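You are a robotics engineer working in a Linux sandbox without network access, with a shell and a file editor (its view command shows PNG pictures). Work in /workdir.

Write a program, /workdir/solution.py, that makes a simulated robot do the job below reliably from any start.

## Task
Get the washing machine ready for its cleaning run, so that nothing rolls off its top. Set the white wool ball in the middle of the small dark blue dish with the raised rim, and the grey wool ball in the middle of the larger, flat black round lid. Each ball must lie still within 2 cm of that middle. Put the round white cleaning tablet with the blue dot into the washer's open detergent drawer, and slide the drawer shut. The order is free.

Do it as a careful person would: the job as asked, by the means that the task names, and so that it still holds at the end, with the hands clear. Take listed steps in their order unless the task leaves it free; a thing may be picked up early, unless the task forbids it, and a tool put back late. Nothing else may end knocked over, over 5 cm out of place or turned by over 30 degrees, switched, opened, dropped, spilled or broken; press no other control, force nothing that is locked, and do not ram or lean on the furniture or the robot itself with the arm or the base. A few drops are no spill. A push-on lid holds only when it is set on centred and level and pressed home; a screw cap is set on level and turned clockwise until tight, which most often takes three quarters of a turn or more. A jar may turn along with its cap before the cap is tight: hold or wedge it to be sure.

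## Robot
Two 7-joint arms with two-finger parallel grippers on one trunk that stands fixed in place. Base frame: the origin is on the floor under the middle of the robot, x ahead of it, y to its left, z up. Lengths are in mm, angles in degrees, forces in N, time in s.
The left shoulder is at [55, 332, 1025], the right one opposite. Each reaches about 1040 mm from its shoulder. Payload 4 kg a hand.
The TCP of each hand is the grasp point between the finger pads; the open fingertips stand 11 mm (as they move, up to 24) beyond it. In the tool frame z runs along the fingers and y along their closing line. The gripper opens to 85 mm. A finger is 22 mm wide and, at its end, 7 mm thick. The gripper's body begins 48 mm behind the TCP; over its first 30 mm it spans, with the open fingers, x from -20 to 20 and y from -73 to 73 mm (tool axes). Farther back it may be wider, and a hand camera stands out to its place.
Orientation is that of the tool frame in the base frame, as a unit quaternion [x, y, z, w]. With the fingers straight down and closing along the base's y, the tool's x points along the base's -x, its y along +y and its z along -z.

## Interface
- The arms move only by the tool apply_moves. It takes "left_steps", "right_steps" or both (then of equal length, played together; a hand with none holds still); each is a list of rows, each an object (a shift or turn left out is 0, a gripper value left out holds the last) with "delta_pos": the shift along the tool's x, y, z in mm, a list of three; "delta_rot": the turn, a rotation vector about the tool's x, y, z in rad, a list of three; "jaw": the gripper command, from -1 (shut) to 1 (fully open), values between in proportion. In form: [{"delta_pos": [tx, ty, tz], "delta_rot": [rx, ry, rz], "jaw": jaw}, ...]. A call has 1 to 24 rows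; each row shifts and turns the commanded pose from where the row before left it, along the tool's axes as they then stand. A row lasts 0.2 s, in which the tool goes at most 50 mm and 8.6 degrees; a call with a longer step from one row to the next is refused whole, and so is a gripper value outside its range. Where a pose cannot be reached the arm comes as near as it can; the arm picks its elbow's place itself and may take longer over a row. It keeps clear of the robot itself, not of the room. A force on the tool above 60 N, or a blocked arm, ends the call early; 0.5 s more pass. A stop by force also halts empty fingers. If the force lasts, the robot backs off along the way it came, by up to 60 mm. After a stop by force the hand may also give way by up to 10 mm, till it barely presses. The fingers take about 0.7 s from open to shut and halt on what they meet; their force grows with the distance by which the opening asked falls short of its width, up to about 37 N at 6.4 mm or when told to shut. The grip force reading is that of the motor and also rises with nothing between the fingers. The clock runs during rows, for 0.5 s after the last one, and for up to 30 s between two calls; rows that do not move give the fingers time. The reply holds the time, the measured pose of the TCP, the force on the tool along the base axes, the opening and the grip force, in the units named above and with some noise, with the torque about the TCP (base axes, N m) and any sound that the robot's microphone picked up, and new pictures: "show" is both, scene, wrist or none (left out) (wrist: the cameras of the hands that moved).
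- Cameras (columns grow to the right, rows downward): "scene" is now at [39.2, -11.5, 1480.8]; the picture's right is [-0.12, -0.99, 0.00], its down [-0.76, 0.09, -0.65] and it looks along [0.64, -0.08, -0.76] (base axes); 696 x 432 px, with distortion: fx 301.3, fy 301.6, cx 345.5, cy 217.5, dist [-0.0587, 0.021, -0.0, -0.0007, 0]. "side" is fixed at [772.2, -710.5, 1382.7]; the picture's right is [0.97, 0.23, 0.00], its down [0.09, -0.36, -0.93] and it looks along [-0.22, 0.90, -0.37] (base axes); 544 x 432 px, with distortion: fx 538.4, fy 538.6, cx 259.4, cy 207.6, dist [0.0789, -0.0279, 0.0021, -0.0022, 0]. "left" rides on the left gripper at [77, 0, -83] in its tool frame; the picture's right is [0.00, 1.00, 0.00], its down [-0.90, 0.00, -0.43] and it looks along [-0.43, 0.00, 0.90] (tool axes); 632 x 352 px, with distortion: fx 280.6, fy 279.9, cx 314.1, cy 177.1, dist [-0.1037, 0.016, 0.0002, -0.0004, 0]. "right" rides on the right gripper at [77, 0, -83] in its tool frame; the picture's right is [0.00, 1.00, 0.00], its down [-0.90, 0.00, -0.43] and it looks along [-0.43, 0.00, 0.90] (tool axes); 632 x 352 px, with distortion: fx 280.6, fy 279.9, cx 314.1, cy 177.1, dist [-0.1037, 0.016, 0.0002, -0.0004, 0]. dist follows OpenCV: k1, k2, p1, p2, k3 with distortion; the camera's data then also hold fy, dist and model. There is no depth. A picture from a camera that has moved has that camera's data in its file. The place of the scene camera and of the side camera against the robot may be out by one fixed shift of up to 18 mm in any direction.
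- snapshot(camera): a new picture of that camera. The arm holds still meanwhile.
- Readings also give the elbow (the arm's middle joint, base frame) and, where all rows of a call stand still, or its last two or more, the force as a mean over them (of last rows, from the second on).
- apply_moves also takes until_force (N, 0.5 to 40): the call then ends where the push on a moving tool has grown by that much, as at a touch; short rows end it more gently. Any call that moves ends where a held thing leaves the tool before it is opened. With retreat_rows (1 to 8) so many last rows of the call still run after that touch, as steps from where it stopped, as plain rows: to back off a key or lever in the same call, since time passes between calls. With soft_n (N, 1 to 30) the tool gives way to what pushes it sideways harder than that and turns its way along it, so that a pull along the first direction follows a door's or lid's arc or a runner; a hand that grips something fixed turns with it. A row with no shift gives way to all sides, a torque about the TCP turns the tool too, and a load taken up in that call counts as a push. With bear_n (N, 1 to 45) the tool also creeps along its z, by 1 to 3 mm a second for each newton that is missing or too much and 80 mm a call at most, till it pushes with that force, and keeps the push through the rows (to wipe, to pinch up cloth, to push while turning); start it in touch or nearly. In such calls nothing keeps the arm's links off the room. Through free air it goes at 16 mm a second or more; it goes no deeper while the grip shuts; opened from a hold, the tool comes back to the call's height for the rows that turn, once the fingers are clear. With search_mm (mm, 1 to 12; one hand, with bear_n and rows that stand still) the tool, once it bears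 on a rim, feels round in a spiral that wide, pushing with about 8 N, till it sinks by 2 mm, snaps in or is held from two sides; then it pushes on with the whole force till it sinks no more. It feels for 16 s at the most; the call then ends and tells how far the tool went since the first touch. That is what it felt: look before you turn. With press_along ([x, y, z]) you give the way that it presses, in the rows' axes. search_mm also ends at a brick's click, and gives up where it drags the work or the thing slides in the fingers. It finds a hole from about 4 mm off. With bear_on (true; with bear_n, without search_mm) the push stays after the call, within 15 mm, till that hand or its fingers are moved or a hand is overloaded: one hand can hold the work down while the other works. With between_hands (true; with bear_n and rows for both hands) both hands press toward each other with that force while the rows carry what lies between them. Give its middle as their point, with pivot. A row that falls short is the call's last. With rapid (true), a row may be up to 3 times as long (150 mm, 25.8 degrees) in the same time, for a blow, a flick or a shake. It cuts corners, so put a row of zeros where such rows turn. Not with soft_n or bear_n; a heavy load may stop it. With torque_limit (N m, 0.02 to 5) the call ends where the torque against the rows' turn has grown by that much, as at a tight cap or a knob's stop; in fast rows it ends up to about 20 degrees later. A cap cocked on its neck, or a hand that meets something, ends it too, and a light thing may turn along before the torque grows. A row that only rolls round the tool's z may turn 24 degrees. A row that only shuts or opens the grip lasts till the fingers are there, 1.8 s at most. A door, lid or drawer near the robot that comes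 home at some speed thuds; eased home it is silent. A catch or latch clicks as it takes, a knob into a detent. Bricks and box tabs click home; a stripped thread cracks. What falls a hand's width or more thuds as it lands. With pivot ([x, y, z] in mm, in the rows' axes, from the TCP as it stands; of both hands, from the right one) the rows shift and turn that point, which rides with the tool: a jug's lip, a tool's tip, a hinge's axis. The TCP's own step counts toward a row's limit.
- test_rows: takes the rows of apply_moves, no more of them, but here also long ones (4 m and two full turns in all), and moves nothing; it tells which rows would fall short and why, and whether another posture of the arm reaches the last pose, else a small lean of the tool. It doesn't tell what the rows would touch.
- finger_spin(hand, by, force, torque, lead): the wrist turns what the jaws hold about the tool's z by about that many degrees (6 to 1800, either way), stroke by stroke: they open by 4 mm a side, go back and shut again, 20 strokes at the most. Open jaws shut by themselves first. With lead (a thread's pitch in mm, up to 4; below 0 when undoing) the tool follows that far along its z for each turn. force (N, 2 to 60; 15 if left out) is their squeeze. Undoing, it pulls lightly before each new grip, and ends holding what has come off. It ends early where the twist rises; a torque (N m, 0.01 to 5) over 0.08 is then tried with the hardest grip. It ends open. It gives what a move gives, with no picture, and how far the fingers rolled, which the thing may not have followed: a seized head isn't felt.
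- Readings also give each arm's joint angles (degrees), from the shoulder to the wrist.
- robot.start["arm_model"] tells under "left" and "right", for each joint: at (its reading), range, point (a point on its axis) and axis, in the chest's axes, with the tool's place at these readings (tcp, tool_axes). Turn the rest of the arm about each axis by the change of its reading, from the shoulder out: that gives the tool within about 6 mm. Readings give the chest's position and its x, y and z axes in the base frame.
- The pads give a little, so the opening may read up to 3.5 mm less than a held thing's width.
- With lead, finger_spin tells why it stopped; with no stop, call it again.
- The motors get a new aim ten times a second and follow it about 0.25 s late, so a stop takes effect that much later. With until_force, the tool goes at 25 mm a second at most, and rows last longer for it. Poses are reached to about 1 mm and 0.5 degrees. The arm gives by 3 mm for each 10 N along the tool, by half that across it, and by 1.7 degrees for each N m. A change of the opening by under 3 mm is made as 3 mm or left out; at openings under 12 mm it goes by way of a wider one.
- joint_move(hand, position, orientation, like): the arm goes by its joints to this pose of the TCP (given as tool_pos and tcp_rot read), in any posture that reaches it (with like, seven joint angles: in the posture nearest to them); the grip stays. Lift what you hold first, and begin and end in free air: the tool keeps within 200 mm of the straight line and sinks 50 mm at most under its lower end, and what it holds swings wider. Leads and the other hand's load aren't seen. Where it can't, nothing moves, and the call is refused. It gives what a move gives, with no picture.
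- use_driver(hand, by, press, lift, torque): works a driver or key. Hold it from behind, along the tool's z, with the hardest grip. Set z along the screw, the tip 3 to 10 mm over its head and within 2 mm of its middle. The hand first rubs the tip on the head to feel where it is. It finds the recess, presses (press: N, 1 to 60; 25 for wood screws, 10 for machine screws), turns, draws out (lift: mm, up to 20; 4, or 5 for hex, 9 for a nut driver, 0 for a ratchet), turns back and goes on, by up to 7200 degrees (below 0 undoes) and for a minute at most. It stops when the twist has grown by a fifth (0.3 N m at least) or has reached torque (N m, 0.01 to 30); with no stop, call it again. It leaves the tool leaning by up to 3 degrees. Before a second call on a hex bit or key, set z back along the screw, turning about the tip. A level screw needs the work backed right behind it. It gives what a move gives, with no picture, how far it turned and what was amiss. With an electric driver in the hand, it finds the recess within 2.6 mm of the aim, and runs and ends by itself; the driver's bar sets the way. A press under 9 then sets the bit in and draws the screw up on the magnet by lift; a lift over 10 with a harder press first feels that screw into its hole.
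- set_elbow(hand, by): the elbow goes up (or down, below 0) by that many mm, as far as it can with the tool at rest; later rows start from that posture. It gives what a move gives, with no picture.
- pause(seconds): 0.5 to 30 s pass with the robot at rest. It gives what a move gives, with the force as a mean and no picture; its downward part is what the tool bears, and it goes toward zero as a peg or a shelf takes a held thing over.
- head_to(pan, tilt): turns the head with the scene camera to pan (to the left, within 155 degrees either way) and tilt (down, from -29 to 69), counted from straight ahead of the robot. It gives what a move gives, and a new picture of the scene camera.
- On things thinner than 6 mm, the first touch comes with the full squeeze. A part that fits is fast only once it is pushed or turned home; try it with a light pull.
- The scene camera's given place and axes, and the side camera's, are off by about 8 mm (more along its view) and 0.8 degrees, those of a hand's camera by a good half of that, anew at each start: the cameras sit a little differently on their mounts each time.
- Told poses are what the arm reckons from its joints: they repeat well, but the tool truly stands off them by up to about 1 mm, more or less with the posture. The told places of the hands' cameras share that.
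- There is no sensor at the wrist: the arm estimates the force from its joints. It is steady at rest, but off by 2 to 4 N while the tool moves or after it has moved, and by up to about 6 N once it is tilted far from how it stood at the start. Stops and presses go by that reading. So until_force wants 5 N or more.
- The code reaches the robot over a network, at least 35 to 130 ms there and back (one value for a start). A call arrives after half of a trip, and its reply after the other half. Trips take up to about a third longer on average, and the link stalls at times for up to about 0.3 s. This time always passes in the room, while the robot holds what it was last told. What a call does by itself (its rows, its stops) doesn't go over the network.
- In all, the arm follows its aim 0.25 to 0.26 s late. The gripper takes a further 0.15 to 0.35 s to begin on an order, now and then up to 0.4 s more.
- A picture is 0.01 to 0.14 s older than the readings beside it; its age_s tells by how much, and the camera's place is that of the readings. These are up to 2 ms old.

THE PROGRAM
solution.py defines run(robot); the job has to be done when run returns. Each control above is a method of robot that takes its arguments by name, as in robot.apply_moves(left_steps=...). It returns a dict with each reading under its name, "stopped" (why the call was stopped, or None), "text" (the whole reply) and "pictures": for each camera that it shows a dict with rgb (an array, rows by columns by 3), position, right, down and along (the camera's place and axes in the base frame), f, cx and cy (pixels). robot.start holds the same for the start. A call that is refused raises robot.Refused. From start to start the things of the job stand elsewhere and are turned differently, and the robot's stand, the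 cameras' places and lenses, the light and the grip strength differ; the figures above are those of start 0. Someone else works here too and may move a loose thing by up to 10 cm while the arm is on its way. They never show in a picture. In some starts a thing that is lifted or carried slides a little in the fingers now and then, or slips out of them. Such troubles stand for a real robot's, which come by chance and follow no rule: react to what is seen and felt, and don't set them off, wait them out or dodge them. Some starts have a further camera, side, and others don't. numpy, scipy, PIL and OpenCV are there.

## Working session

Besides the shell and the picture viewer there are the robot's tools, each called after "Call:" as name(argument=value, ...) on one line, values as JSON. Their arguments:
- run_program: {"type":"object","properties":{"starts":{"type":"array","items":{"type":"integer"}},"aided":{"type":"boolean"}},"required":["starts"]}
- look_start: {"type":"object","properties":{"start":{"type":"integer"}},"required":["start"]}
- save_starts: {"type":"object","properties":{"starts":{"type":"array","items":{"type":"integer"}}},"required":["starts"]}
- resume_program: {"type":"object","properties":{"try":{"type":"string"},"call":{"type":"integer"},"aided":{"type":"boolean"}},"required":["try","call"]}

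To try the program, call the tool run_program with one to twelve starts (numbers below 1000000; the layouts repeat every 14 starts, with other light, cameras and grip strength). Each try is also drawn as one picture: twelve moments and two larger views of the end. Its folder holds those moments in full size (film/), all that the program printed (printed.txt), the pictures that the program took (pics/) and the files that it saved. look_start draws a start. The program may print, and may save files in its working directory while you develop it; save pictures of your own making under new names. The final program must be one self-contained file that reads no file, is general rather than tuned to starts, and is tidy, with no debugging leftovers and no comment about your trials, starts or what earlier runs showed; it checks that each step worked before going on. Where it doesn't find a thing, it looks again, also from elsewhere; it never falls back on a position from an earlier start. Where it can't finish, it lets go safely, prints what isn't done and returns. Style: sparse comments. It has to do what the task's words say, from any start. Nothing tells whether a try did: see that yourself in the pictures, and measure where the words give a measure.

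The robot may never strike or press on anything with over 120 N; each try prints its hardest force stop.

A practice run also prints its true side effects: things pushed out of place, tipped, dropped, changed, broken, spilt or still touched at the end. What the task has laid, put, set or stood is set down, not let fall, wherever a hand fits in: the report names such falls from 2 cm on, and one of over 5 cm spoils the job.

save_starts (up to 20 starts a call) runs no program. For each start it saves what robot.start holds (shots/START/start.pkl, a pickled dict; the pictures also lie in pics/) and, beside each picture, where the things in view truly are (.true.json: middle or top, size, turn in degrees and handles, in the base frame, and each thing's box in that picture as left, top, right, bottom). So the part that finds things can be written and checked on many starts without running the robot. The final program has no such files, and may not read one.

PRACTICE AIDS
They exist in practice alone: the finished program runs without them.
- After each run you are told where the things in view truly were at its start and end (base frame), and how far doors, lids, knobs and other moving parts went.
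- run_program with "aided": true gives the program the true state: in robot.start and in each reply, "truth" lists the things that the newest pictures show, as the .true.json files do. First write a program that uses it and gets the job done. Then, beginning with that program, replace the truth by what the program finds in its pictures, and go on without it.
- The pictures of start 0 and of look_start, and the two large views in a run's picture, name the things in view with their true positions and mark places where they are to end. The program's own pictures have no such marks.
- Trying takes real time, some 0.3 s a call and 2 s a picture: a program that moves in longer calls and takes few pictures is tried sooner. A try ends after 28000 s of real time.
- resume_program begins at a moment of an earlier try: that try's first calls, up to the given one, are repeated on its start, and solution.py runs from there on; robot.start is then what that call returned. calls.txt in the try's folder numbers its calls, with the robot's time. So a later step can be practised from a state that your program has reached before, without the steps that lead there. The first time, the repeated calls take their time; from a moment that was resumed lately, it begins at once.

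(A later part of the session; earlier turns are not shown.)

```bash
cd /workdir/dev; wc -l src/*.py; cat src/a_head.py src/b_view.py
```

```text
  128 src/a_head.py
  145 src/b_view.py
   96 src/b_wfind.py
  141 src/b_xthings.py
   39 src/b_yclutter.py
  252 src/c_motion.py
  424 src/d_job.py
   20 src/x_collect.py
   32 src/y_sabotage.py
   57 src/z_dev.py
 1334 total
"""Get the washer ready: tablet into the drawer, drawer shut, each wool ball onto its rest.

Lengths are in mm, angles in degrees, forces in N. A hand pose is
[x, y, z, lean toward x, lean toward y, yaw of the camera's side].
"""
from itertools import cycle, islice, product

import cv2
import numpy as np
from scipy.optimize import least_squares
from scipy.spatial import cKDTree
from scipy.spatial.transform import Rotation

UP = np.array([0.0, 0.0, 1.0])

# The washer. Its frame lies on the drawer's middle line, under the front edge of the top.
TOP = 970.0
TOP_EXTENT = np.array([[0.0, -577.0], [725.0, 117.0]])
DRAWER_FLOOR = 868.0
DRAWER_TRAVEL = 170.0
PANEL_BACK = 4.5
HANDLE_FRONT, HANDLE_HEIGHT = -79.5, 877.0
WASHER_BODY = ((-50, -577, 0), (725, 117, TOP))
FURNITURE = [((100, 156, 0), (900, 1000, 2500)),      # cupboard and side wall
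             ((0, -1400, 0), (900, -577, 930))]       # dryer

# Radius, height, and the height of the face that a thing can lie on.
SIZES = {'white ball': (33.0, 66.0, 0.0), 'grey ball': (33.0, 66.0, 0.0), 'tablet': (22.0, 18.0, 0.0),
         'dish': (55.5, 18.0, 4.0), 'lid': (70.0, 12.0, 12.0)}
RESTS = {'grey ball': 'lid', 'white ball': 'dish'}
BALL_RADIUS = 33.0
# Least and most brightness against the washer's top, and the strongest tint.
COLOURS = {'white ball': (0.33, 3, 1.5), 'grey ball': (0.17, 1.1, 1.5), 'tablet': (0.2, 3, 2),
           'dish': (0, 0.4, 2), 'lid': (0, 0.4, 2)}
WHITE_FROM = 0.82
# Pixels for each mm that it takes to know the tablet when it lies on its dot.
PLAIN_TABLET_SCALE = 0.6

FULL_OPENING = 85.0
GRIP = 32.0
# A squeezed ball sinks, so the fingers take it and leave it this far under its middle.
BALL_SINK = 5.0
# A held thing's middle in the tool frame.
HELD_AT = {'white ball': (4.0, 0.0, 1.0), 'grey ball': (4.0, 0.0, 1.0), 'tablet': (0.0, 0.0, 15.5)}
# The hand as spheres (x, y, z, radius) in the tool frame.
HAND_BODY = np.array([
    (0, 0, -72, 26), (0, 30, -72, 22), (0, -30, -72, 22), (0, 53, -62, 21), (0, -53, -62, 21),
    (0, 45, -90, 21), (0, -45, -90, 21), (0, 0, -118, 42), (0, 0, -155, 45), (0, 0, -195, 45),
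    (0, 0, -235, 46), (0, 0, -275, 48), (0, 0, -310, 58), (-43, 0, -96, 17), (-43, 0, -116, 17),
    (85, 0, -96, 21), (55, 0, -115, 14), (66, 25, -157, 27), (66, -25, -157, 27)], float)


class Setback(Exception):
    """A step did not work out."""


def unit(v):
    return v / np.maximum(np.linalg.norm(v, axis=-1, keepdims=True), 1e-9)


def flat_distance(a, b):
    return float(np.linalg.norm(np.asarray(a)[:2] - np.asarray(b)[:2]))


def lattice(span, step, dimensions=2):
    ticks = np.arange(-span, span + step / 2, step)
    return np.array(list(product(ticks, repeat=dimensions)))


def patch(centre, span, step):
    """A level square of points."""
    return centre + np.pad(lattice(span, step), ((0, 0), (0, 1)))


def lean_rotation(lean):
    lean = np.reshape(lean, (-1, 2))
    return Rotation.from_rotvec(np.c_[lean[:, 1], -lean[:, 0], np.zeros(len(lean))], degrees=True)


def tool_axes(pose):
    flat = np.reshape(pose, (-1, 6))
    turn = lean_rotation(flat[:, 3:5]) * Rotation.from_euler('z', flat[:, 5:], degrees=True)
    return (turn.as_matrix() * [1, -1, -1]).reshape(np.shape(pose)[:-1] + (3, 3))


def make_pose(point, tilt=0.0, heading=0.0, roll=0.0):
    angle = np.radians(heading)
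    return np.array([*point, tilt * np.cos(angle), tilt * np.sin(angle), heading + roll], float)


def shifted(pose, by):
    return pose + np.r_[by, 0.0, 0.0, 0.0]


def backed_off(pose, distance):
    moved = np.array(pose, float)
    moved[..., :3] -= distance * tool_axes(pose)[..., 2]
    return moved


def subdivide(poses, step, turn):
    """The poses along a path, without the first, at most step and turn apart."""
    out = []
    for a, b in zip(poses[:-1], poses[1:]):
        change = b - a
        count = max(np.linalg.norm(change[:3]) / step, np.linalg.norm(change[3:]) / turn, 1)
        out.extend(np.linspace(a, b, int(np.ceil(count)) + 1)[1:])
    return np.array(out)


class Washer:
    def __init__(self, x, y, yaw, opening):
        self.origin = np.array([x, y, 0.0])
        self.yaw = yaw
        self.opening = opening
        self.axes = Rotation.from_euler('z', yaw, degrees=True).as_matrix()

    def to_base(self, points):
        return np.asarray(points, float) @ self.axes.T + self.origin

    def to_local(self, points):
        return (np.asarray(points, float) - self.origin) @ self.axes

    def covers(self, points, beyond=0.0):
        local = self.to_local(points)[..., :2]
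        return np.all((local > TOP_EXTENT[0] - beyond) & (local < TOP_EXTENT[1] + beyond), axis=-1)


class View:
    """A picture with its camera; shift corrects the camera's place along its own axes."""

    def __init__(self, picture, shift=None):
        self.axes = np.array([picture['right'], picture['down'], picture['along']], float)
        self.position = np.array(picture['position'], float)
        if shift is not None:
            self.position += shift @ self.axes
        self.focal = np.array([picture['f'], picture.get('fy', picture['f'])], float)
        self.middle = np.array([picture['cx'], picture['cy']], float)
        self.distortion = np.array(picture.get('dist', np.zeros(5)), float)
        self.rgb = cv2.GaussianBlur(np.asarray(picture['rgb'], np.float32), (0, 0), 0.7)
        self.grey = self.rgb.mean(2)
        self.log_rgb, self.light = np.log(self.rgb + 12), np.log(self.grey + 12)
        self.open = np.ones(self.grey.shape, np.float32)

    def project(self, points):
        local = (np.asarray(points, float) - self.position) @ self.axes.T
        x, y = (local[..., i] / np.maximum(local[..., 2], 1.0) for i in (0, 1))
        k1, k2, p1, p2, k3 = self.distortion
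        r2 = np.minimum(x * x + y * y, 3.0)
        gain = 1 + r2 * (k1 + r2 * (k2 + r2 * k3))
        bent = np.stack([x * gain + 2 * p1 * x * y + p2 * (r2 + 2 * x * x),
                         y * gain + 2 * p2 * x * y + p1 * (r2 + 2 * y * y)], axis=-1)
        return np.clip(bent * self.focal + self.middle, -5000, 5000)

    def rays(self, pixels):
        """Directions with unit depth."""
        plain = (np.reshape(pixels, (-1, 1, 2)) - self.middle) / self.focal
        straight = cv2.undistortPointsIter(plain, np.eye(3), self.distortion, None, None,
                                           (cv2.TERM_CRITERIA_COUNT, 20, 0))[:, 0]
        return (np.c_[straight, np.ones(len(straight))] @ self.axes).reshape(np.shape(pixels)[:-1] + (3,))

    def on_level(self, pixel, height):
        ray = self.rays(pixel)
        return self.position + ray * (height - self.position[2]) / ray[2]

    def scale(self, points):
        """Pixels for each mm at these points."""
        return self.focal[0] / np.maximum((np.asarray(points) - self.position) @ self.axes[2], 30.0)

    def hide(self, points):
        hull = cv2.convexHull(np.round(self.project(points)).astype(np.int32))
        cv2.fillConvexPoly(self.open, hull, 0.0)

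    def sees(self, pixels):
        return sample(self.open, pixels) > 0.99

    def slopes(self, blur):
        """The direction of the edges as a doubled angle, faded out where they are faint."""
        smooth = cv2.GaussianBlur(self.light, (0, 0), blur)
        gx, gy = (cv2.Sobel(smooth, cv2.CV_32F, i, 1 - i, scale=blur / 8) for i in (1, 0))
        return np.dstack([gx * gx - gy * gy, 2 * gx * gy]) / (gx * gx + gy * gy + 0.012 ** 2)[..., None]


def sample(image, pixels):
    flat = np.reshape(pixels, (-1, 2)).astype(np.float32)
    grid = np.pad(flat, ((0, -len(flat) % 256), (0, 0))).reshape(-1, 256, 2)
    values = cv2.remap(image, grid, None, cv2.INTER_LINEAR).reshape(-1, *image.shape[2:])
    return values[:len(flat)].reshape(np.shape(pixels)[:-1] + image.shape[2:])


def image_edges(view, points, tangents):
    """Pixels of an outline and its normals there."""
    pixels = view.project(points)
    along = unit(view.project(points + tangents) - pixels)
    return pixels, np.stack([-along[..., 1], along[..., 0]], axis=-1)


def seen_mean(values, seen):
    """The mean of the values in sight, marked down where many are hidden."""
    return (values * seen).sum(-1) / np.sqrt(np.maximum(seen.sum(-1), 1) * seen.shape[-1])


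def outline_score(view, slopes, points, tangents):
    """How well edges run along each outline, -1 to 1."""
    pixels, normals = image_edges(view, points, tangents)
    nx, ny = normals[..., 0], normals[..., 1]
    slope = sample(slopes, pixels)
    return seen_mean(slope[..., 0] * (nx * nx - ny * ny) + slope[..., 1] * 2 * nx * ny, view.sees(pixels))


def fit_outline(view, outline, guess, reach, polarity=0, slop=1.2):
    """Fits the parameters of outline() to the edges within reach (pixels).

    Returns them, the share of the outline that is in sight, and the share of that which lies on an edge.
    """
    values = np.array(guess, float)
    for span in (reach, max(reach / 2, 3.0), 3.0):
        pixels, normals = image_edges(view, *outline(values))
        offsets = np.arange(-span - 1, span + 1.01, 0.5)
        lines = pixels[:, None] + offsets[:, None] * normals[:, None]
        seen = view.sees(lines).all(1)
        if seen.sum() < 8:
            return values, 0.0, 0.0
        profile = sample(view.grey, lines)
        steps = (profile[:, 4:] - profile[:, :-4]) / (profile.max(1, keepdims=True) + 12)
        steps = np.maximum(polarity * steps, 0) if polarity else np.abs(steps)
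        offsets = offsets[2:-2]
        peak = (steps * np.exp(-0.5 * (offsets / span) ** 2)).argmax(1)
        near = np.abs(offsets - offsets[peak][:, None]) <= 1.5
        strength = (steps * near).max(1)
        weights = (np.maximum(steps - 0.7 * strength[:, None], 0) + 1e-9) * near
        edges = pixels + normals * ((weights * offsets).sum(1) / weights.sum(1))[:, None]
        trust = seen * np.minimum(strength / 0.12, 1)

        def misses(trial):
            return np.sum((view.project(outline(trial)[0]) - edges) * normals, axis=1)

        start = values
        values = least_squares(lambda trial: np.r_[trust * misses(trial), 0.02 * (trial - start)], start,
                               loss='cauchy', f_scale=span / 4, max_nfev=15).x
    crisp = strength > 0.02 + 1.5 * np.minimum(steps[:, 0], steps[:, -1])
    on_edge = seen & crisp & (np.abs(misses(values)) < slop)
    return values, seen.mean(), on_edge.sum() / seen.sum()


def line_outline(lines, spacing):
    points, tangents = [], []
    for a, b in np.array(lines, float):
        count = max(int(np.linalg.norm(b - a) / spacing), 2)
        points.extend(a + (b - a) * (np.arange(count)[:, None] + 0.5) / count)
        tangents.extend([unit(b - a)] * count)
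    return np.array(points), np.array(tangents)


def round_outline(name, centres, eye, count=48, axis=UP):
    """The silhouette of a ball or a cylinder, seen from the eye; of a tablet that lies flat, its top's rim."""
    radius, height, _ = SIZES[name]
    angles = np.linspace(0, 2 * np.pi, count, endpoint=False)[:, None]
    centres = np.asarray(centres)[..., None, :]
    toward = eye - centres
    axis = unit(toward) if name in RESTS else axis
    first = unit(np.cross(axis, [0.0, 1.0, -0.5]))
    outward = np.cos(angles) * first + np.sin(angles) * np.cross(axis, first)
    if name in RESTS:
        ratio = np.minimum(radius / np.linalg.norm(toward, axis=-1, keepdims=True), 0.9)
        points = centres + radius * (ratio * axis + np.sqrt(1 - ratio ** 2) * outward)
    else:
        near_face = np.sign(toward @ axis)[..., None] * height / 2 * axis
        wall_in_sight = np.sum(outward * toward, axis=-1, keepdims=True) > radius
        points = centres + radius * outward + np.where(wall_in_sight & (name != 'tablet' or axis[2] == 0), -1, 1) * near_face
    return points, np.broadcast_to(np.cross(axis, outward), points.shape)
```

```bash
cd /workdir/dev; cat src/b_xthings.py
```

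```text
def resting_centres(name, places, things):
    """Where the middle of a thing is when it lies on the top at these places."""
    places = np.atleast_2d(places)[:, :2]
    level = np.full(len(places), TOP + SIZES[name][1] / 2)
    if name not in RESTS.values():
        for rest in set(RESTS.values()) & set(things):
            level += SIZES[rest][2] * (np.linalg.norm(places - things[rest][:2], axis=1) < SIZES[rest][0])
    return np.c_[places, level]


def disc(name, centres, eye, share, count=16):
    """Points that lie this share of the way from a thing's middle to its silhouette."""
    middles = np.asarray(centres)[..., None, :]
    return middles + share * (round_outline(name, centres, eye, count)[0] - middles)


def share_in_sight(view, name, centre):
    return view.sees(view.project(disc(name, centre, view.position, 1.12, 32))).mean()


def dot_likeness(view, centres):
    angles = np.linspace(0, 2 * np.pi, 10, endpoint=False)
    ring = np.c_[np.cos(angles), np.sin(angles), np.zeros(10)]
    dot, rim = (view.project(centres[:, None] + 9 * UP + radius * ring) for radius in (4, 15))
    blue = view.log_rgb[..., 1:].min(2) - view.log_rgb[..., 0]
    around = np.sort(np.where(view.sees(rim), sample(blue, rim), np.inf), axis=1)[:, -2]
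    plausible = view.sees(dot).all(1) & (sample(view.grey, rim).mean(1) > sample(view.grey, dot).mean(1))
    return np.tanh(2.5 * np.maximum(sample(blue, dot).mean(1) - around, 0)) * plausible


def likeness(view, name, centres):
    """How much the picture looks like the thing at each of these places."""
    if name in RESTS.values():
        inner, outer = (view.project(disc(name, centres, view.position, share, 24)) for share in (0.88, 1.12))
        seen = view.sees(inner) & view.sees(outer)
        return seen_mean(np.tanh(np.maximum(sample(view.light, outer) - sample(view.light, inner), 0)), seen)
    scale = view.scale(centres)
    slopes = view.slopes(np.clip(np.median(scale) * SIZES[name][0] / 14, 1, 3))
    edges = np.maximum(outline_score(view, slopes, *round_outline(name, centres, view.position, 32)), 0)
    return edges * (scale > PLAIN_TABLET_SCALE) + 2 * dot_likeness(view, centres) if name == 'tablet' else edges


def sharpness(view, name, centres, axis=UP):
    """How much of a thing's outline lies on a crisp step that keeps steady along short arcs, 0 to 1."""
    arcs = int(np.clip(0.7 * SIZES[name][0] * np.median(view.scale(centres)), 8, 36))
    pixels, normals = image_edges(view, *round_outline(name, centres, view.position, 4 * arcs, axis))
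    lines = pixels[..., None, :] + np.linspace(-3.75, 3.75, 4)[:, None] * normals[..., None, :]
    jumps = np.einsum('...kc,k->...c', sample(view.log_rgb, lines), [0.5, -1.5, 1.5, -0.5]).reshape(-1, arcs, 4, 3)
    step, scatter = np.linalg.norm(jumps.mean(2), axis=-1), np.linalg.norm(jumps.std(2), axis=-1)
    return seen_mean(step / (step + 2 * scatter + 0.03), view.sees(pixels).reshape(-1, arcs, 4).all(2))


def shade_of(view, name, centre, washer):
    """The thing's brightness against the washer's top around it, and how strongly it is tinted."""
    ground = patch(np.r_[centre[:2], TOP], 160, 12)
    face = np.concatenate([disc(name, centre, view.position, share) for share in (0.25, 0.5, 0.7, 0.8, 0.88)])
    own, top = (sample(view.rgb, pixels)[view.sees(pixels)] + 6
                for pixels in map(view.project, (face, ground[washer.covers(ground, 60)])))
    if min(len(own), len(top)) < 4:
        return np.nan, np.nan
    own /= np.median(top[top.mean(1) >= 0.5 * np.percentile(top.mean(1), 85)], axis=0)
    colour = np.median(own, axis=0)
    return np.percentile(own.mean(1), 15 if name in RESTS.values() else 80), colour.max() / colour.min()


def pinpoint(view, name, centre, expected):
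    """The thing's middle as one picture has it, close to a place; None if it is not there."""
    scale = view.scale(centre)
    if name not in RESTS.values():
        near = patch(centre, 13, np.clip(1 / scale, 0.7, 2))
        scores, needed = sharpness(view, name, near), 0.4 if expected else 0.46
        if name == 'tablet':
            scores = np.maximum(scores * (scale > PLAIN_TABLET_SCALE), (scores + dot_likeness(view, near)) / 2)
            needed += 0.1
        NOTES.append(('sharp', name, near[scores.argmax()], scores.max()))
        return near[scores.argmax()] if scores.max() > needed else None
    size_is_free = share_in_sight(view, name, centre) > 0.75

    def outline(values):
        points, tangents = round_outline(name, np.r_[values[:2], centre[2]], view.position)
        return points + size_is_free * values[2] * np.cross(tangents, UP), tangents

    near = patch(centre, 14, 2.0)
    guess = np.r_[near[likeness(view, name, near).argmax(), :2], 0.0]
    (x, y, growth), seen, support = fit_outline(view, outline, guess, max(3, 9 * scale), 1, max(1.2, 1.5 * scale))
    NOTES.append(('fit', name, (x, y, growth), seen, support))
    return np.array([x, y, centre[2]]) if seen > 0.3 and support > 0.5 and abs(growth) < 5 else None


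def find_things(name, views, centres, washer, last_seen=None):
    """Yields the middle and the brightness of each such thing near the centres, the likeliest first."""
    witnesses = min(len(views), 2 if name in RESTS else 1)
    scores = np.sort([likeness(view, name, centres) for view in views], axis=0)[1 - 2 * witnesses:].mean(0)
    expected = np.zeros(len(centres), bool) if last_seen is None else np.linalg.norm(centres - last_seen, axis=1) < 10
    scores[expected] *= 1.4
    for _ in range(8):
        index = scores.argmax()
        if scores[index] < 0.45:
            return
        best, spent, sightings = centres[index], 0.7, []
        NOTES.append(('try', name, best, scores.max()))
        low, high, most_tint = np.multiply(COLOURS[name], (0.5, 1.3, 1.3) if expected[index] else 1)
        for view in views:
            centre = pinpoint(view, name, best, expected[index])
            if centre is None:
                continue
            shade, tint = shade_of(view, name, centre, washer)
            NOTES.append(('shade', name, shade, tint))
            if low < shade < high and tint < most_tint:
                sightings.append((centre, view.scale(centre) ** 2, shade))
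        if len(sightings) >= witnesses:
            places, weights, shades = zip(*sightings)
            best, spent = np.average(places, axis=0, weights=weights), 1.7
            yield best, np.median(shades)
        scores[np.linalg.norm(centres - best, axis=1) < spent * SIZES[name][0]] = 0


def find_standing_tablet(views, centres):
    """The middle and the axis of the tablet if it stands on its rim near one of the centres, else None."""
    def agreed(scores):
        return np.sort(scores, axis=0)[-3:].mean(0)

    axes = Rotation.from_euler('z', np.arange(0, 180, 15)[:, None], degrees=True).apply([1, 0, 0])
    slopes = [view.slopes(1.5) for view in views]
    edges = np.array([agreed([outline_score(view, slope, *round_outline('tablet', centres, view.position, 20, axis))
                              for view, slope in zip(views, slopes)]) for axis in axes]).max(0)
    for _ in range(4):
        best = centres[edges.argmax()]
        near = patch(best, 9, 1.5)
        crisp = np.array([agreed([sharpness(view, 'tablet', near, axis) for view in views]) for axis in axes])
        turn, place = np.unravel_index(crisp.argmax(), crisp.shape)
        NOTES.append(('stand', near[place], edges.max(), crisp.max(), turn * 15))
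        if crisp.max() > 9:
            return near[place], axes[turn]
        edges[np.linalg.norm(centres - best, axis=1) < 20] = 0
    return None


NOTES = []
```

```bash
cd /workdir/dev; cat src/d_job.py
```

```text
PARKED = {'left': make_pose((320, 500, 1230), 20, 25), 'right': make_pose((330, -500, 1230), 20, -25)}
# Places to look from: the hand, its point in the washer's frame, its tilt and its heading.
SURVEY = [('left', point, 60, -15) for point in ((90, -170, 1235), (90, -230, 1235), (110, -200, 1290), (90, -260, 1290))]
LOOKOUTS = [('left', (60, -40, 1200), 25, 0), ('left', (240, -40, 1200), 40, -10), ('left', (240, -140, 1260), 45, -35),
            ('right', (0, -280, 1240), 30, 15), ('right', (40, -480, 1290), 45, 25)]
CARRY_STEP = 16.0
CARRY_HEIGHT = 1032.0
SEAT_TOLERANCE = 11.0
GOALS = {'tablet': 'tablet in the drawer', 'drawer': 'drawer shut',
         'grey ball': 'grey ball on the lid', 'white ball': 'white ball in the dish'}


def is_parked(arm):
    return np.abs(arm.pose - PARKED[arm.side]).max() < 10


def ball_grasp_stages(poses):
    return [poses, shifted(poses, 28 * UP), backed_off(poses, 45), backed_off(poses, 90)]


def ball_seat_stages(poses):
    return [poses, shifted(poses, 26 * UP), short_of(poses), backed_off(poses, 45), backed_off(poses, 90)]


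def short_of(pose):
    """Where a hand with a ball in it can see the place that the ball goes to."""
    axes = tool_axes(pose)
    moved = shifted(pose, 26 * UP)
    moved[..., :2] -= (15 + 55 * axes[..., 2:, 0]) * unit(axes[..., :2, 0])
    return moved


def tablet_grasp(pose):
    """From a pose at the tablet's middle, the one where the closing fingers just clear what it lies on."""
    axes = tool_axes(pose)
    return backed_off(pose, ((fingertip_drop(axes, 44) - 6) / -axes[..., 2, 2])[..., None])


def tablet_stages(poses):
    return [shifted(tablet_grasp(poses), height * UP) for height in (0, 40, 110)]


class Job:
    def __init__(self, robot):
        self.robot = robot
        self.left, self.right = self.arms = Arm(robot, 'left'), Arm(robot, 'right')
        self.lookouts = cycle([SURVEY, LOOKOUTS])
        self.room = None
        self.scene_shift = None
        self.done = set()

    def travel(self, arm, goal, step=40.0):
        arm.move(*(self.room.route(arm, goal) if self.room else [goal]), step=step)

    def park(self, arm):
        if not is_parked(arm):
            self.travel(arm, PARKED[arm.side])

    def go(self, arm, goal):
        self.park(self.left if arm is self.right else self.right)
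        self.travel(arm, goal, CARRY_STEP if arm.held else 40.0)

    def scene(self, pan=0, tilt=45):
        return View(self.robot.head_to(pan=pan, tilt=tilt)['pictures']['scene'], self.scene_shift)

    def look_over_top(self, washer, lookouts):
        views = []
        for arm in self.arms:
            poses = [make_pose(washer.to_base(point), *lean) for side, point, *lean in lookouts if side == arm.side]
            snaps = [arm.snap() for pose in poses if self.attempt(self.go, arm, pose)]
            views += arm.views(snaps) if snaps else []
        return views

    def look_at_drawer(self, washer):
        self.travel(self.left, make_pose(washer.to_base((-130, 0, 1130)), 35, 0))
        return self.left.look()

    def survey(self):
        for arm in (self.right, self.left):
            self.park(arm)
        for pan, tilt in ((0, 45), (15, 52), (-15, 40)):
            scene = self.scene(pan, tilt)
            rough = find_washer(scene, (540, 200, 0), 260, 10, range(-12, 13, 4), False)
            if rough:
                break
        else:
            raise Setback('the washer is not in sight')
        tops = self.look_over_top(rough, SURVEY)
        if len(tops) < 3:
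            raise Setback('the top of the washer is not clear to see')
        self.left.move(make_pose(rough.to_base((-90, -60, 1235)), 45, -5))
        front = self.look_at_drawer(rough)
        washer = find_washer(front, rough.origin, 48, 4, rough.yaw + np.array([-2, 0, 2]), True)
        if washer is None:
            raise Setback('the drawer is not clear to see')
        self.scene_shift = measure_scene_shift(scene, washer)
        scene.position += self.scene_shift @ scene.axes
        self.room = Room(washer)
        self.room.set_clutter(find_clutter(tops, washer))
        self.find_all([scene, front, *tops])

    def find_all(self, views):
        washer = self.room.washer
        places = patch(washer.to_base((*TOP_EXTENT.mean(0), 0)), 370, 5)
        places = places[washer.covers(places)]

        def found(name, count):
            centres = resting_centres(name, places, self.room.things)
            return list(islice(find_things(name, views, centres, washer), count))

        for name in ('dish', 'lid', 'tablet'):
            for centre, _ in found(name, name not in self.done):
                self.room.note(name, centre)
        balls = found('white ball', 2)
        shades = [shade for _, shade in balls]
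        divide = np.mean(shades) if len(balls) == 2 and max(shades) > 1.25 * min(shades) else WHITE_FROM
        for centre, shade in balls[::-1]:
            self.room.note('white ball' if shade > divide else 'grey ball', centre)

    def search(self):
        """Looks over the whole top again."""
        for arm in self.arms:
            self.park(arm)
        washer = self.room.washer
        scene, front = self.scene(), self.look_at_drawer(washer)
        if 'tablet' not in self.done and self.tablet_in_drawer(front):
            self.done.add('tablet')
        self.find_all([scene, front, *self.look_over_top(washer, next(self.lookouts))])

    def place_of(self, name):
        if name not in self.room.things:
            raise Setback(f'the {name} is not in sight')
        return self.room.things[name]

    def sight(self, view, name):
        """Finds a thing anew; returns how far it is from where it was thought to be."""
        known, room = self.place_of(name), self.room
        places = patch(known, 132, 3)
        free = room.washer.covers(places, 10)
        for other, centre in room.things.items():
            if other != name and (other in RESTS) == (name in RESTS) and 'tablet' not in (name, other):
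                free &= np.linalg.norm((places - centre)[:, :2], axis=1) > 1.5 * SIZES[other][0]
        centres = resting_centres(name, places[free], room.things)
        for centre, _ in find_things(name, [view], centres, room.washer, known):
            room.note(name, centre)
            return flat_distance(centre, known)
        raise Setback(f'the {name} is not where it was')

    def tablet_lies_on(self, rest):
        things = self.room.things
        return {'tablet', rest} <= set(things) and flat_distance(things['tablet'], things[rest]) < SIZES[rest][0]

    def tablet_aim(self):
        """The tablet's middle; in the dish, a point further from the rim."""
        centre = self.place_of('tablet')
        if not self.tablet_lies_on('dish'):
            return centre
        inward = (self.place_of('dish') - centre) * [1, 1, 0]
        return centre + unit(inward) * np.clip(np.linalg.norm(inward) - 18, 0, 7)

    def plan_tablet(self):
        for opening in (54,) if self.tablet_lies_on('dish') else (66, 54):
            cost, pose = self.room.best_pose(self.right, self.tablet_aim(), opening, ['tablet'], range(0, 41, 4),
                                             range(120, -61, -15), tablet_stages, most_slant=0.15)
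            if np.isfinite(cost):
                return opening, pose
        raise Setback('there is no room to take the tablet')

    def take_tablet(self):
        arm = self.right
        for _ in range(5):
            opening, pose = self.plan_tablet()
            arm.set_opening(FULL_OPENING)
            self.go(arm, tablet_stages(pose)[2])
            if self.sight(arm.look(), 'tablet') > 12:
                continue
            pose[:3] = self.tablet_aim()
            arm.move(tablet_stages(pose)[1], step=25)
            arm.set_opening(opening)
            if self.sight(arm.look(), 'tablet') < 8:
                break
        else:
            raise Setback('the tablet does not keep still')
        pose[:3] = self.tablet_aim()
        grasp = tablet_grasp(pose)
        arm.move(shifted(grasp, 22 * UP), step=12)
        arm.move(grasp, step=5, until_force=10)
        arm.grip('tablet')
        del self.room.things['tablet']
        arm.move(shifted(grasp, 36 * UP), step=10)
        arm.check_grip()

    def over_drawer(self, height):
        washer = self.room.washer
        return self.right.upright(washer.to_base((PANEL_BACK + 42 - washer.opening, 0, height)), washer.yaw + 180)

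    def load_tablet(self):
        arm, washer = self.right, self.room.washer
        self.take_tablet()
        self.go(arm, arm.upright(washer.to_base((75, 0, CARRY_HEIGHT)), washer.yaw + 180))
        arm.move(self.over_drawer(CARRY_HEIGHT), step=CARRY_STEP)
        down = DRAWER_FLOOR + 9 + HELD_AT['tablet'][2]
        arm.move(self.over_drawer(down + 60), step=CARRY_STEP)
        if not arm.feel(self.over_drawer(down + 10), 8, 5):
            arm.feel(self.over_drawer(down - 5), 6, 2)
        arm.check_grip()
        if arm.pose[2] > down + 16:
            raise Setback('the tablet is held up above the floor of the drawer')
        arm.release(64)
        arm.move(self.over_drawer(down + 60), self.over_drawer(CARRY_HEIGHT), step=20)
        if not self.tablet_in_drawer(arm.look()):
            raise Setback('the tablet is not seen in the drawer')

    def tablet_in_drawer(self, view):
        washer = self.room.washer
        places = washer.to_base(patch([30 - washer.opening, 0, DRAWER_FLOOR + 9], 90, 3))
        inside = np.abs(washer.to_local(places)[:, 1]) < 60
        return any(find_things('tablet', [view], places[inside], washer))

    def shut_drawer(self):
        arm, washer = self.right, self.room.washer

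        def at_handle(opening, height=HANDLE_HEIGHT):
            return arm.upright(washer.to_base((HANDLE_FRONT - 11 - opening, 0, height)), washer.yaw + 180)

        def opening_felt():
            return HANDLE_FRONT - 11 - washer.to_local(arm.pose[:3])[0]

        clear = washer.opening + 25
        self.go(arm, at_handle(clear, CARRY_HEIGHT))
        arm.set_opening(0)
        arm.move(at_handle(clear, 930), step=25)
        arm.move(at_handle(clear), step=5, until_force=10)
        arm.feel(at_handle(10), 40, 5)
        for force in (22, 40):
            home = arm.feel(at_handle(-45), force, 1.6) and opening_felt() < 4.5
            if home:
                break
        felt = max(opening_felt(), 0)
        NOTES.append(('felt', opening_felt()))
        arm.move(at_handle(felt + 30), at_handle(felt + 30, CARRY_HEIGHT), step=20)
        arm.set_opening(FULL_OPENING)
        self.park(arm)
        seen, support = find_opening(self.look_at_drawer(washer), washer)
        NOTES.append(('opening', seen, support))
        washer.opening = seen if seen > felt + 16 and support > 0.5 else felt
        if not home or washer.opening > felt:
            raise Setback(f'the drawer stands open by {washer.opening:.0f} mm')

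    def seat_of(self, name):
        rest = RESTS[name]
        return np.r_[self.place_of(rest)[:2], TOP + SIZES[rest][2] + BALL_RADIUS]

    def plan_seat(self, arm, name):
        return self.room.best_pose(arm, self.seat_of(name) - BALL_SINK * UP, FULL_OPENING, [name, RESTS[name]],
                                   range(20, 71, 5), (0, -20, 20), ball_seat_stages)

    def plan_grasp(self, name):
        """The cost, the arm and the pose of the best way to take a ball."""
        plans = []
        for arm in self.arms:
            cost, pose = self.room.best_pose(arm, self.place_of(name) - BALL_SINK * UP, FULL_OPENING, [name], range(10, 76, 5),
                                             (0, -20, 20), ball_grasp_stages)
            plans.append((cost + self.plan_seat(arm, name)[0] + 8 * is_parked(arm), arm, pose))
        return min(plans, key=lambda plan: plan[0])

    def take_ball(self, name):
        for _ in range(4):
            cost, arm, pose = self.plan_grasp(name)
            if np.isinf(cost):
                raise Setback(f'there is no room to take the {name}')
            self.go(arm, backed_off(pose, 90))
            if self.sight(arm.look(), name) > 12:
                continue
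            pose[:2] = self.place_of(name)[:2]
            arm.move(backed_off(pose, 45), step=15)
            if self.sight(arm.look(), name) < 8:
                break
        else:
            raise Setback(f'the {name} does not keep still')
        pose[:2] = self.place_of(name)[:2]
        arm.move(backed_off(pose, 30), pose, step=12)
        arm.grip(name)
        del self.room.things[name]
        arm.move(shifted(pose, 28 * UP), step=8)
        arm.check_grip()
        return arm

    def set_ball(self, arm, name):
        rest = RESTS[name]
        for _ in range(4):
            cost, pose = self.plan_seat(arm, name)
            if np.isinf(cost):
                raise Setback(f'there is no room over the {rest}')
            self.go(arm, short_of(pose))
            if self.sight(arm.look(), rest) > 12:
                continue
            overhang = tool_axes(pose) @ HELD_AT[name]
            pose[:2] = (self.seat_of(name) - overhang)[:2]
            arm.move(shifted(pose, 26 * UP), step=CARRY_STEP)
            view = arm.look()
            if share_in_sight(view, rest, self.place_of(rest)) < 0.4 or self.sight(view, rest) < 8:
                break
        else:
            raise Setback(f'the {rest} does not keep still')
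        pose[:2] = (self.seat_of(name) - overhang)[:2]
        self.leave(arm, pose)

    def leave(self, arm, pose):
        """Lowers what the hand holds to the pose, lets go and draws back."""
        name = arm.held
        arm.feel(shifted(pose, -4 * UP), 6, 2)
        arm.check_grip()
        self.room.note(name, resting_centres(name, pose, self.room.things)[0])
        arm.release(56)
        if name in RESTS:
            arm.set_opening(75)
            arm.move(shifted(pose, 8 * UP), step=5)
            arm.set_opening(FULL_OPENING)
        arm.move(backed_off(arm.aim, 84), step=14)

    def offset_in(self, view, name):
        self.sight(view, RESTS[name])
        self.sight(view, name)
        NOTES.append(('miss', name, flat_distance(self.place_of(name), self.seat_of(name))))
        return flat_distance(self.place_of(name), self.seat_of(name))

    def seat_ball(self, name):
        if flat_distance(self.place_of(name), self.seat_of(name)) < 30:
            _, arm, pose = self.plan_grasp(name)
            self.go(arm, backed_off(pose, 90))
        else:
            arm = self.move_ball(name)
        for _ in range(3):
            before = self.place_of(name)
            self.robot.pause(seconds=2)
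            if self.offset_in(arm.look(), name) > SEAT_TOLERANCE:
                arm = self.move_ball(name)
            elif flat_distance(before, self.place_of(name)) < 5:
                return
        raise Setback(f'the {name} does not stay in the middle')

    def move_ball(self, name):
        if self.tablet_lies_on(RESTS[name]):
            raise Setback(f'the tablet lies on the {RESTS[name]}')
        arm = self.take_ball(name)
        self.set_ball(arm, name)
        return arm

    def put_down(self, arm):
        """Leaves what the hand holds on the nearest free spot of the top."""
        washer, name = self.room.washer, arm.held
        places = patch(np.r_[arm.pose[:2], TOP + BALL_RADIUS - BALL_SINK], 400, 20)
        places = places[washer.covers(places, -60)]
        for place in places[np.argsort(np.linalg.norm(places - arm.pose[:3], axis=1))]:
            pose = np.r_[place, arm.pose[3:]]
            if self.room.margins(arm, np.array(ball_grasp_stages(pose)), FULL_OPENING).min() > 10:
                self.go(arm, shifted(pose, 30 * UP))
                self.leave(arm, pose if name in RESTS else shifted(pose, -3.5 * UP))
                return
        raise Setback(f'there is no free spot for the {name}')

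    def withdraw(self):
        """Empties the hands and takes them out of the way."""
        for arm in self.arms:
            arm.settle()
            if not arm.holds():
                arm.release(max(arm.opening, 75 if arm.held in RESTS else 60))
            if arm.pose[2] < CARRY_HEIGHT + 30:
                rise = max(CARRY_HEIGHT - arm.pose[2], 5 if arm.held else 70)
                self.attempt(arm.move, backed_off(arm.pose, min(rise / -arm.axes[2, 2], 160)), step=CARRY_STEP)
            if arm.held:
                self.put_down(arm)
            arm.set_opening(FULL_OPENING)
        for arm in self.arms:
            self.park(arm)

    def review(self):
        """With the hands clear, takes back each ball that the head does not see in its place."""
        self.withdraw()
        view = self.scene()
        for name in self.done & set(RESTS):
            self.done.discard(name)
            if self.attempt(self.offset_in, view, name) and flat_distance(self.place_of(name), self.seat_of(name)) < 14:
                self.done.add(name)

    def attempt(self, action, *arguments, **options):
        try:
            action(*arguments, **options)
        except (Setback, self.robot.Refused) as trouble:
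            print(f'Setback: {trouble}')
            return False
        return True

    def finish(self, goal, step, *arguments):
        for _ in range(3):
            if goal in self.done:
                return
            if self.attempt(step, *arguments):
                self.done.add(goal)
                return
            self.room.failed_poses += [arm.pose for arm in self.arms]
            if self.attempt(self.withdraw):
                self.attempt(self.search)

    def work(self):
        if not any(self.attempt(self.survey) for _ in range(3)):
            return
        for _ in range(3):
            self.finish('tablet', self.load_tablet)
            if 'tablet' in self.done:
                self.finish('drawer', self.shut_drawer)
            for name in RESTS:
                self.finish(name, self.seat_ball, name)
            self.attempt(self.review)
            if self.done == set(GOALS):
                return


def run(robot):
    job = Job(robot)
    job.work()
    missing = [text for goal, text in GOALS.items() if goal not in job.done]
    print('Not done: ' + '; '.join(missing) if missing else 'The washer is ready.')
```

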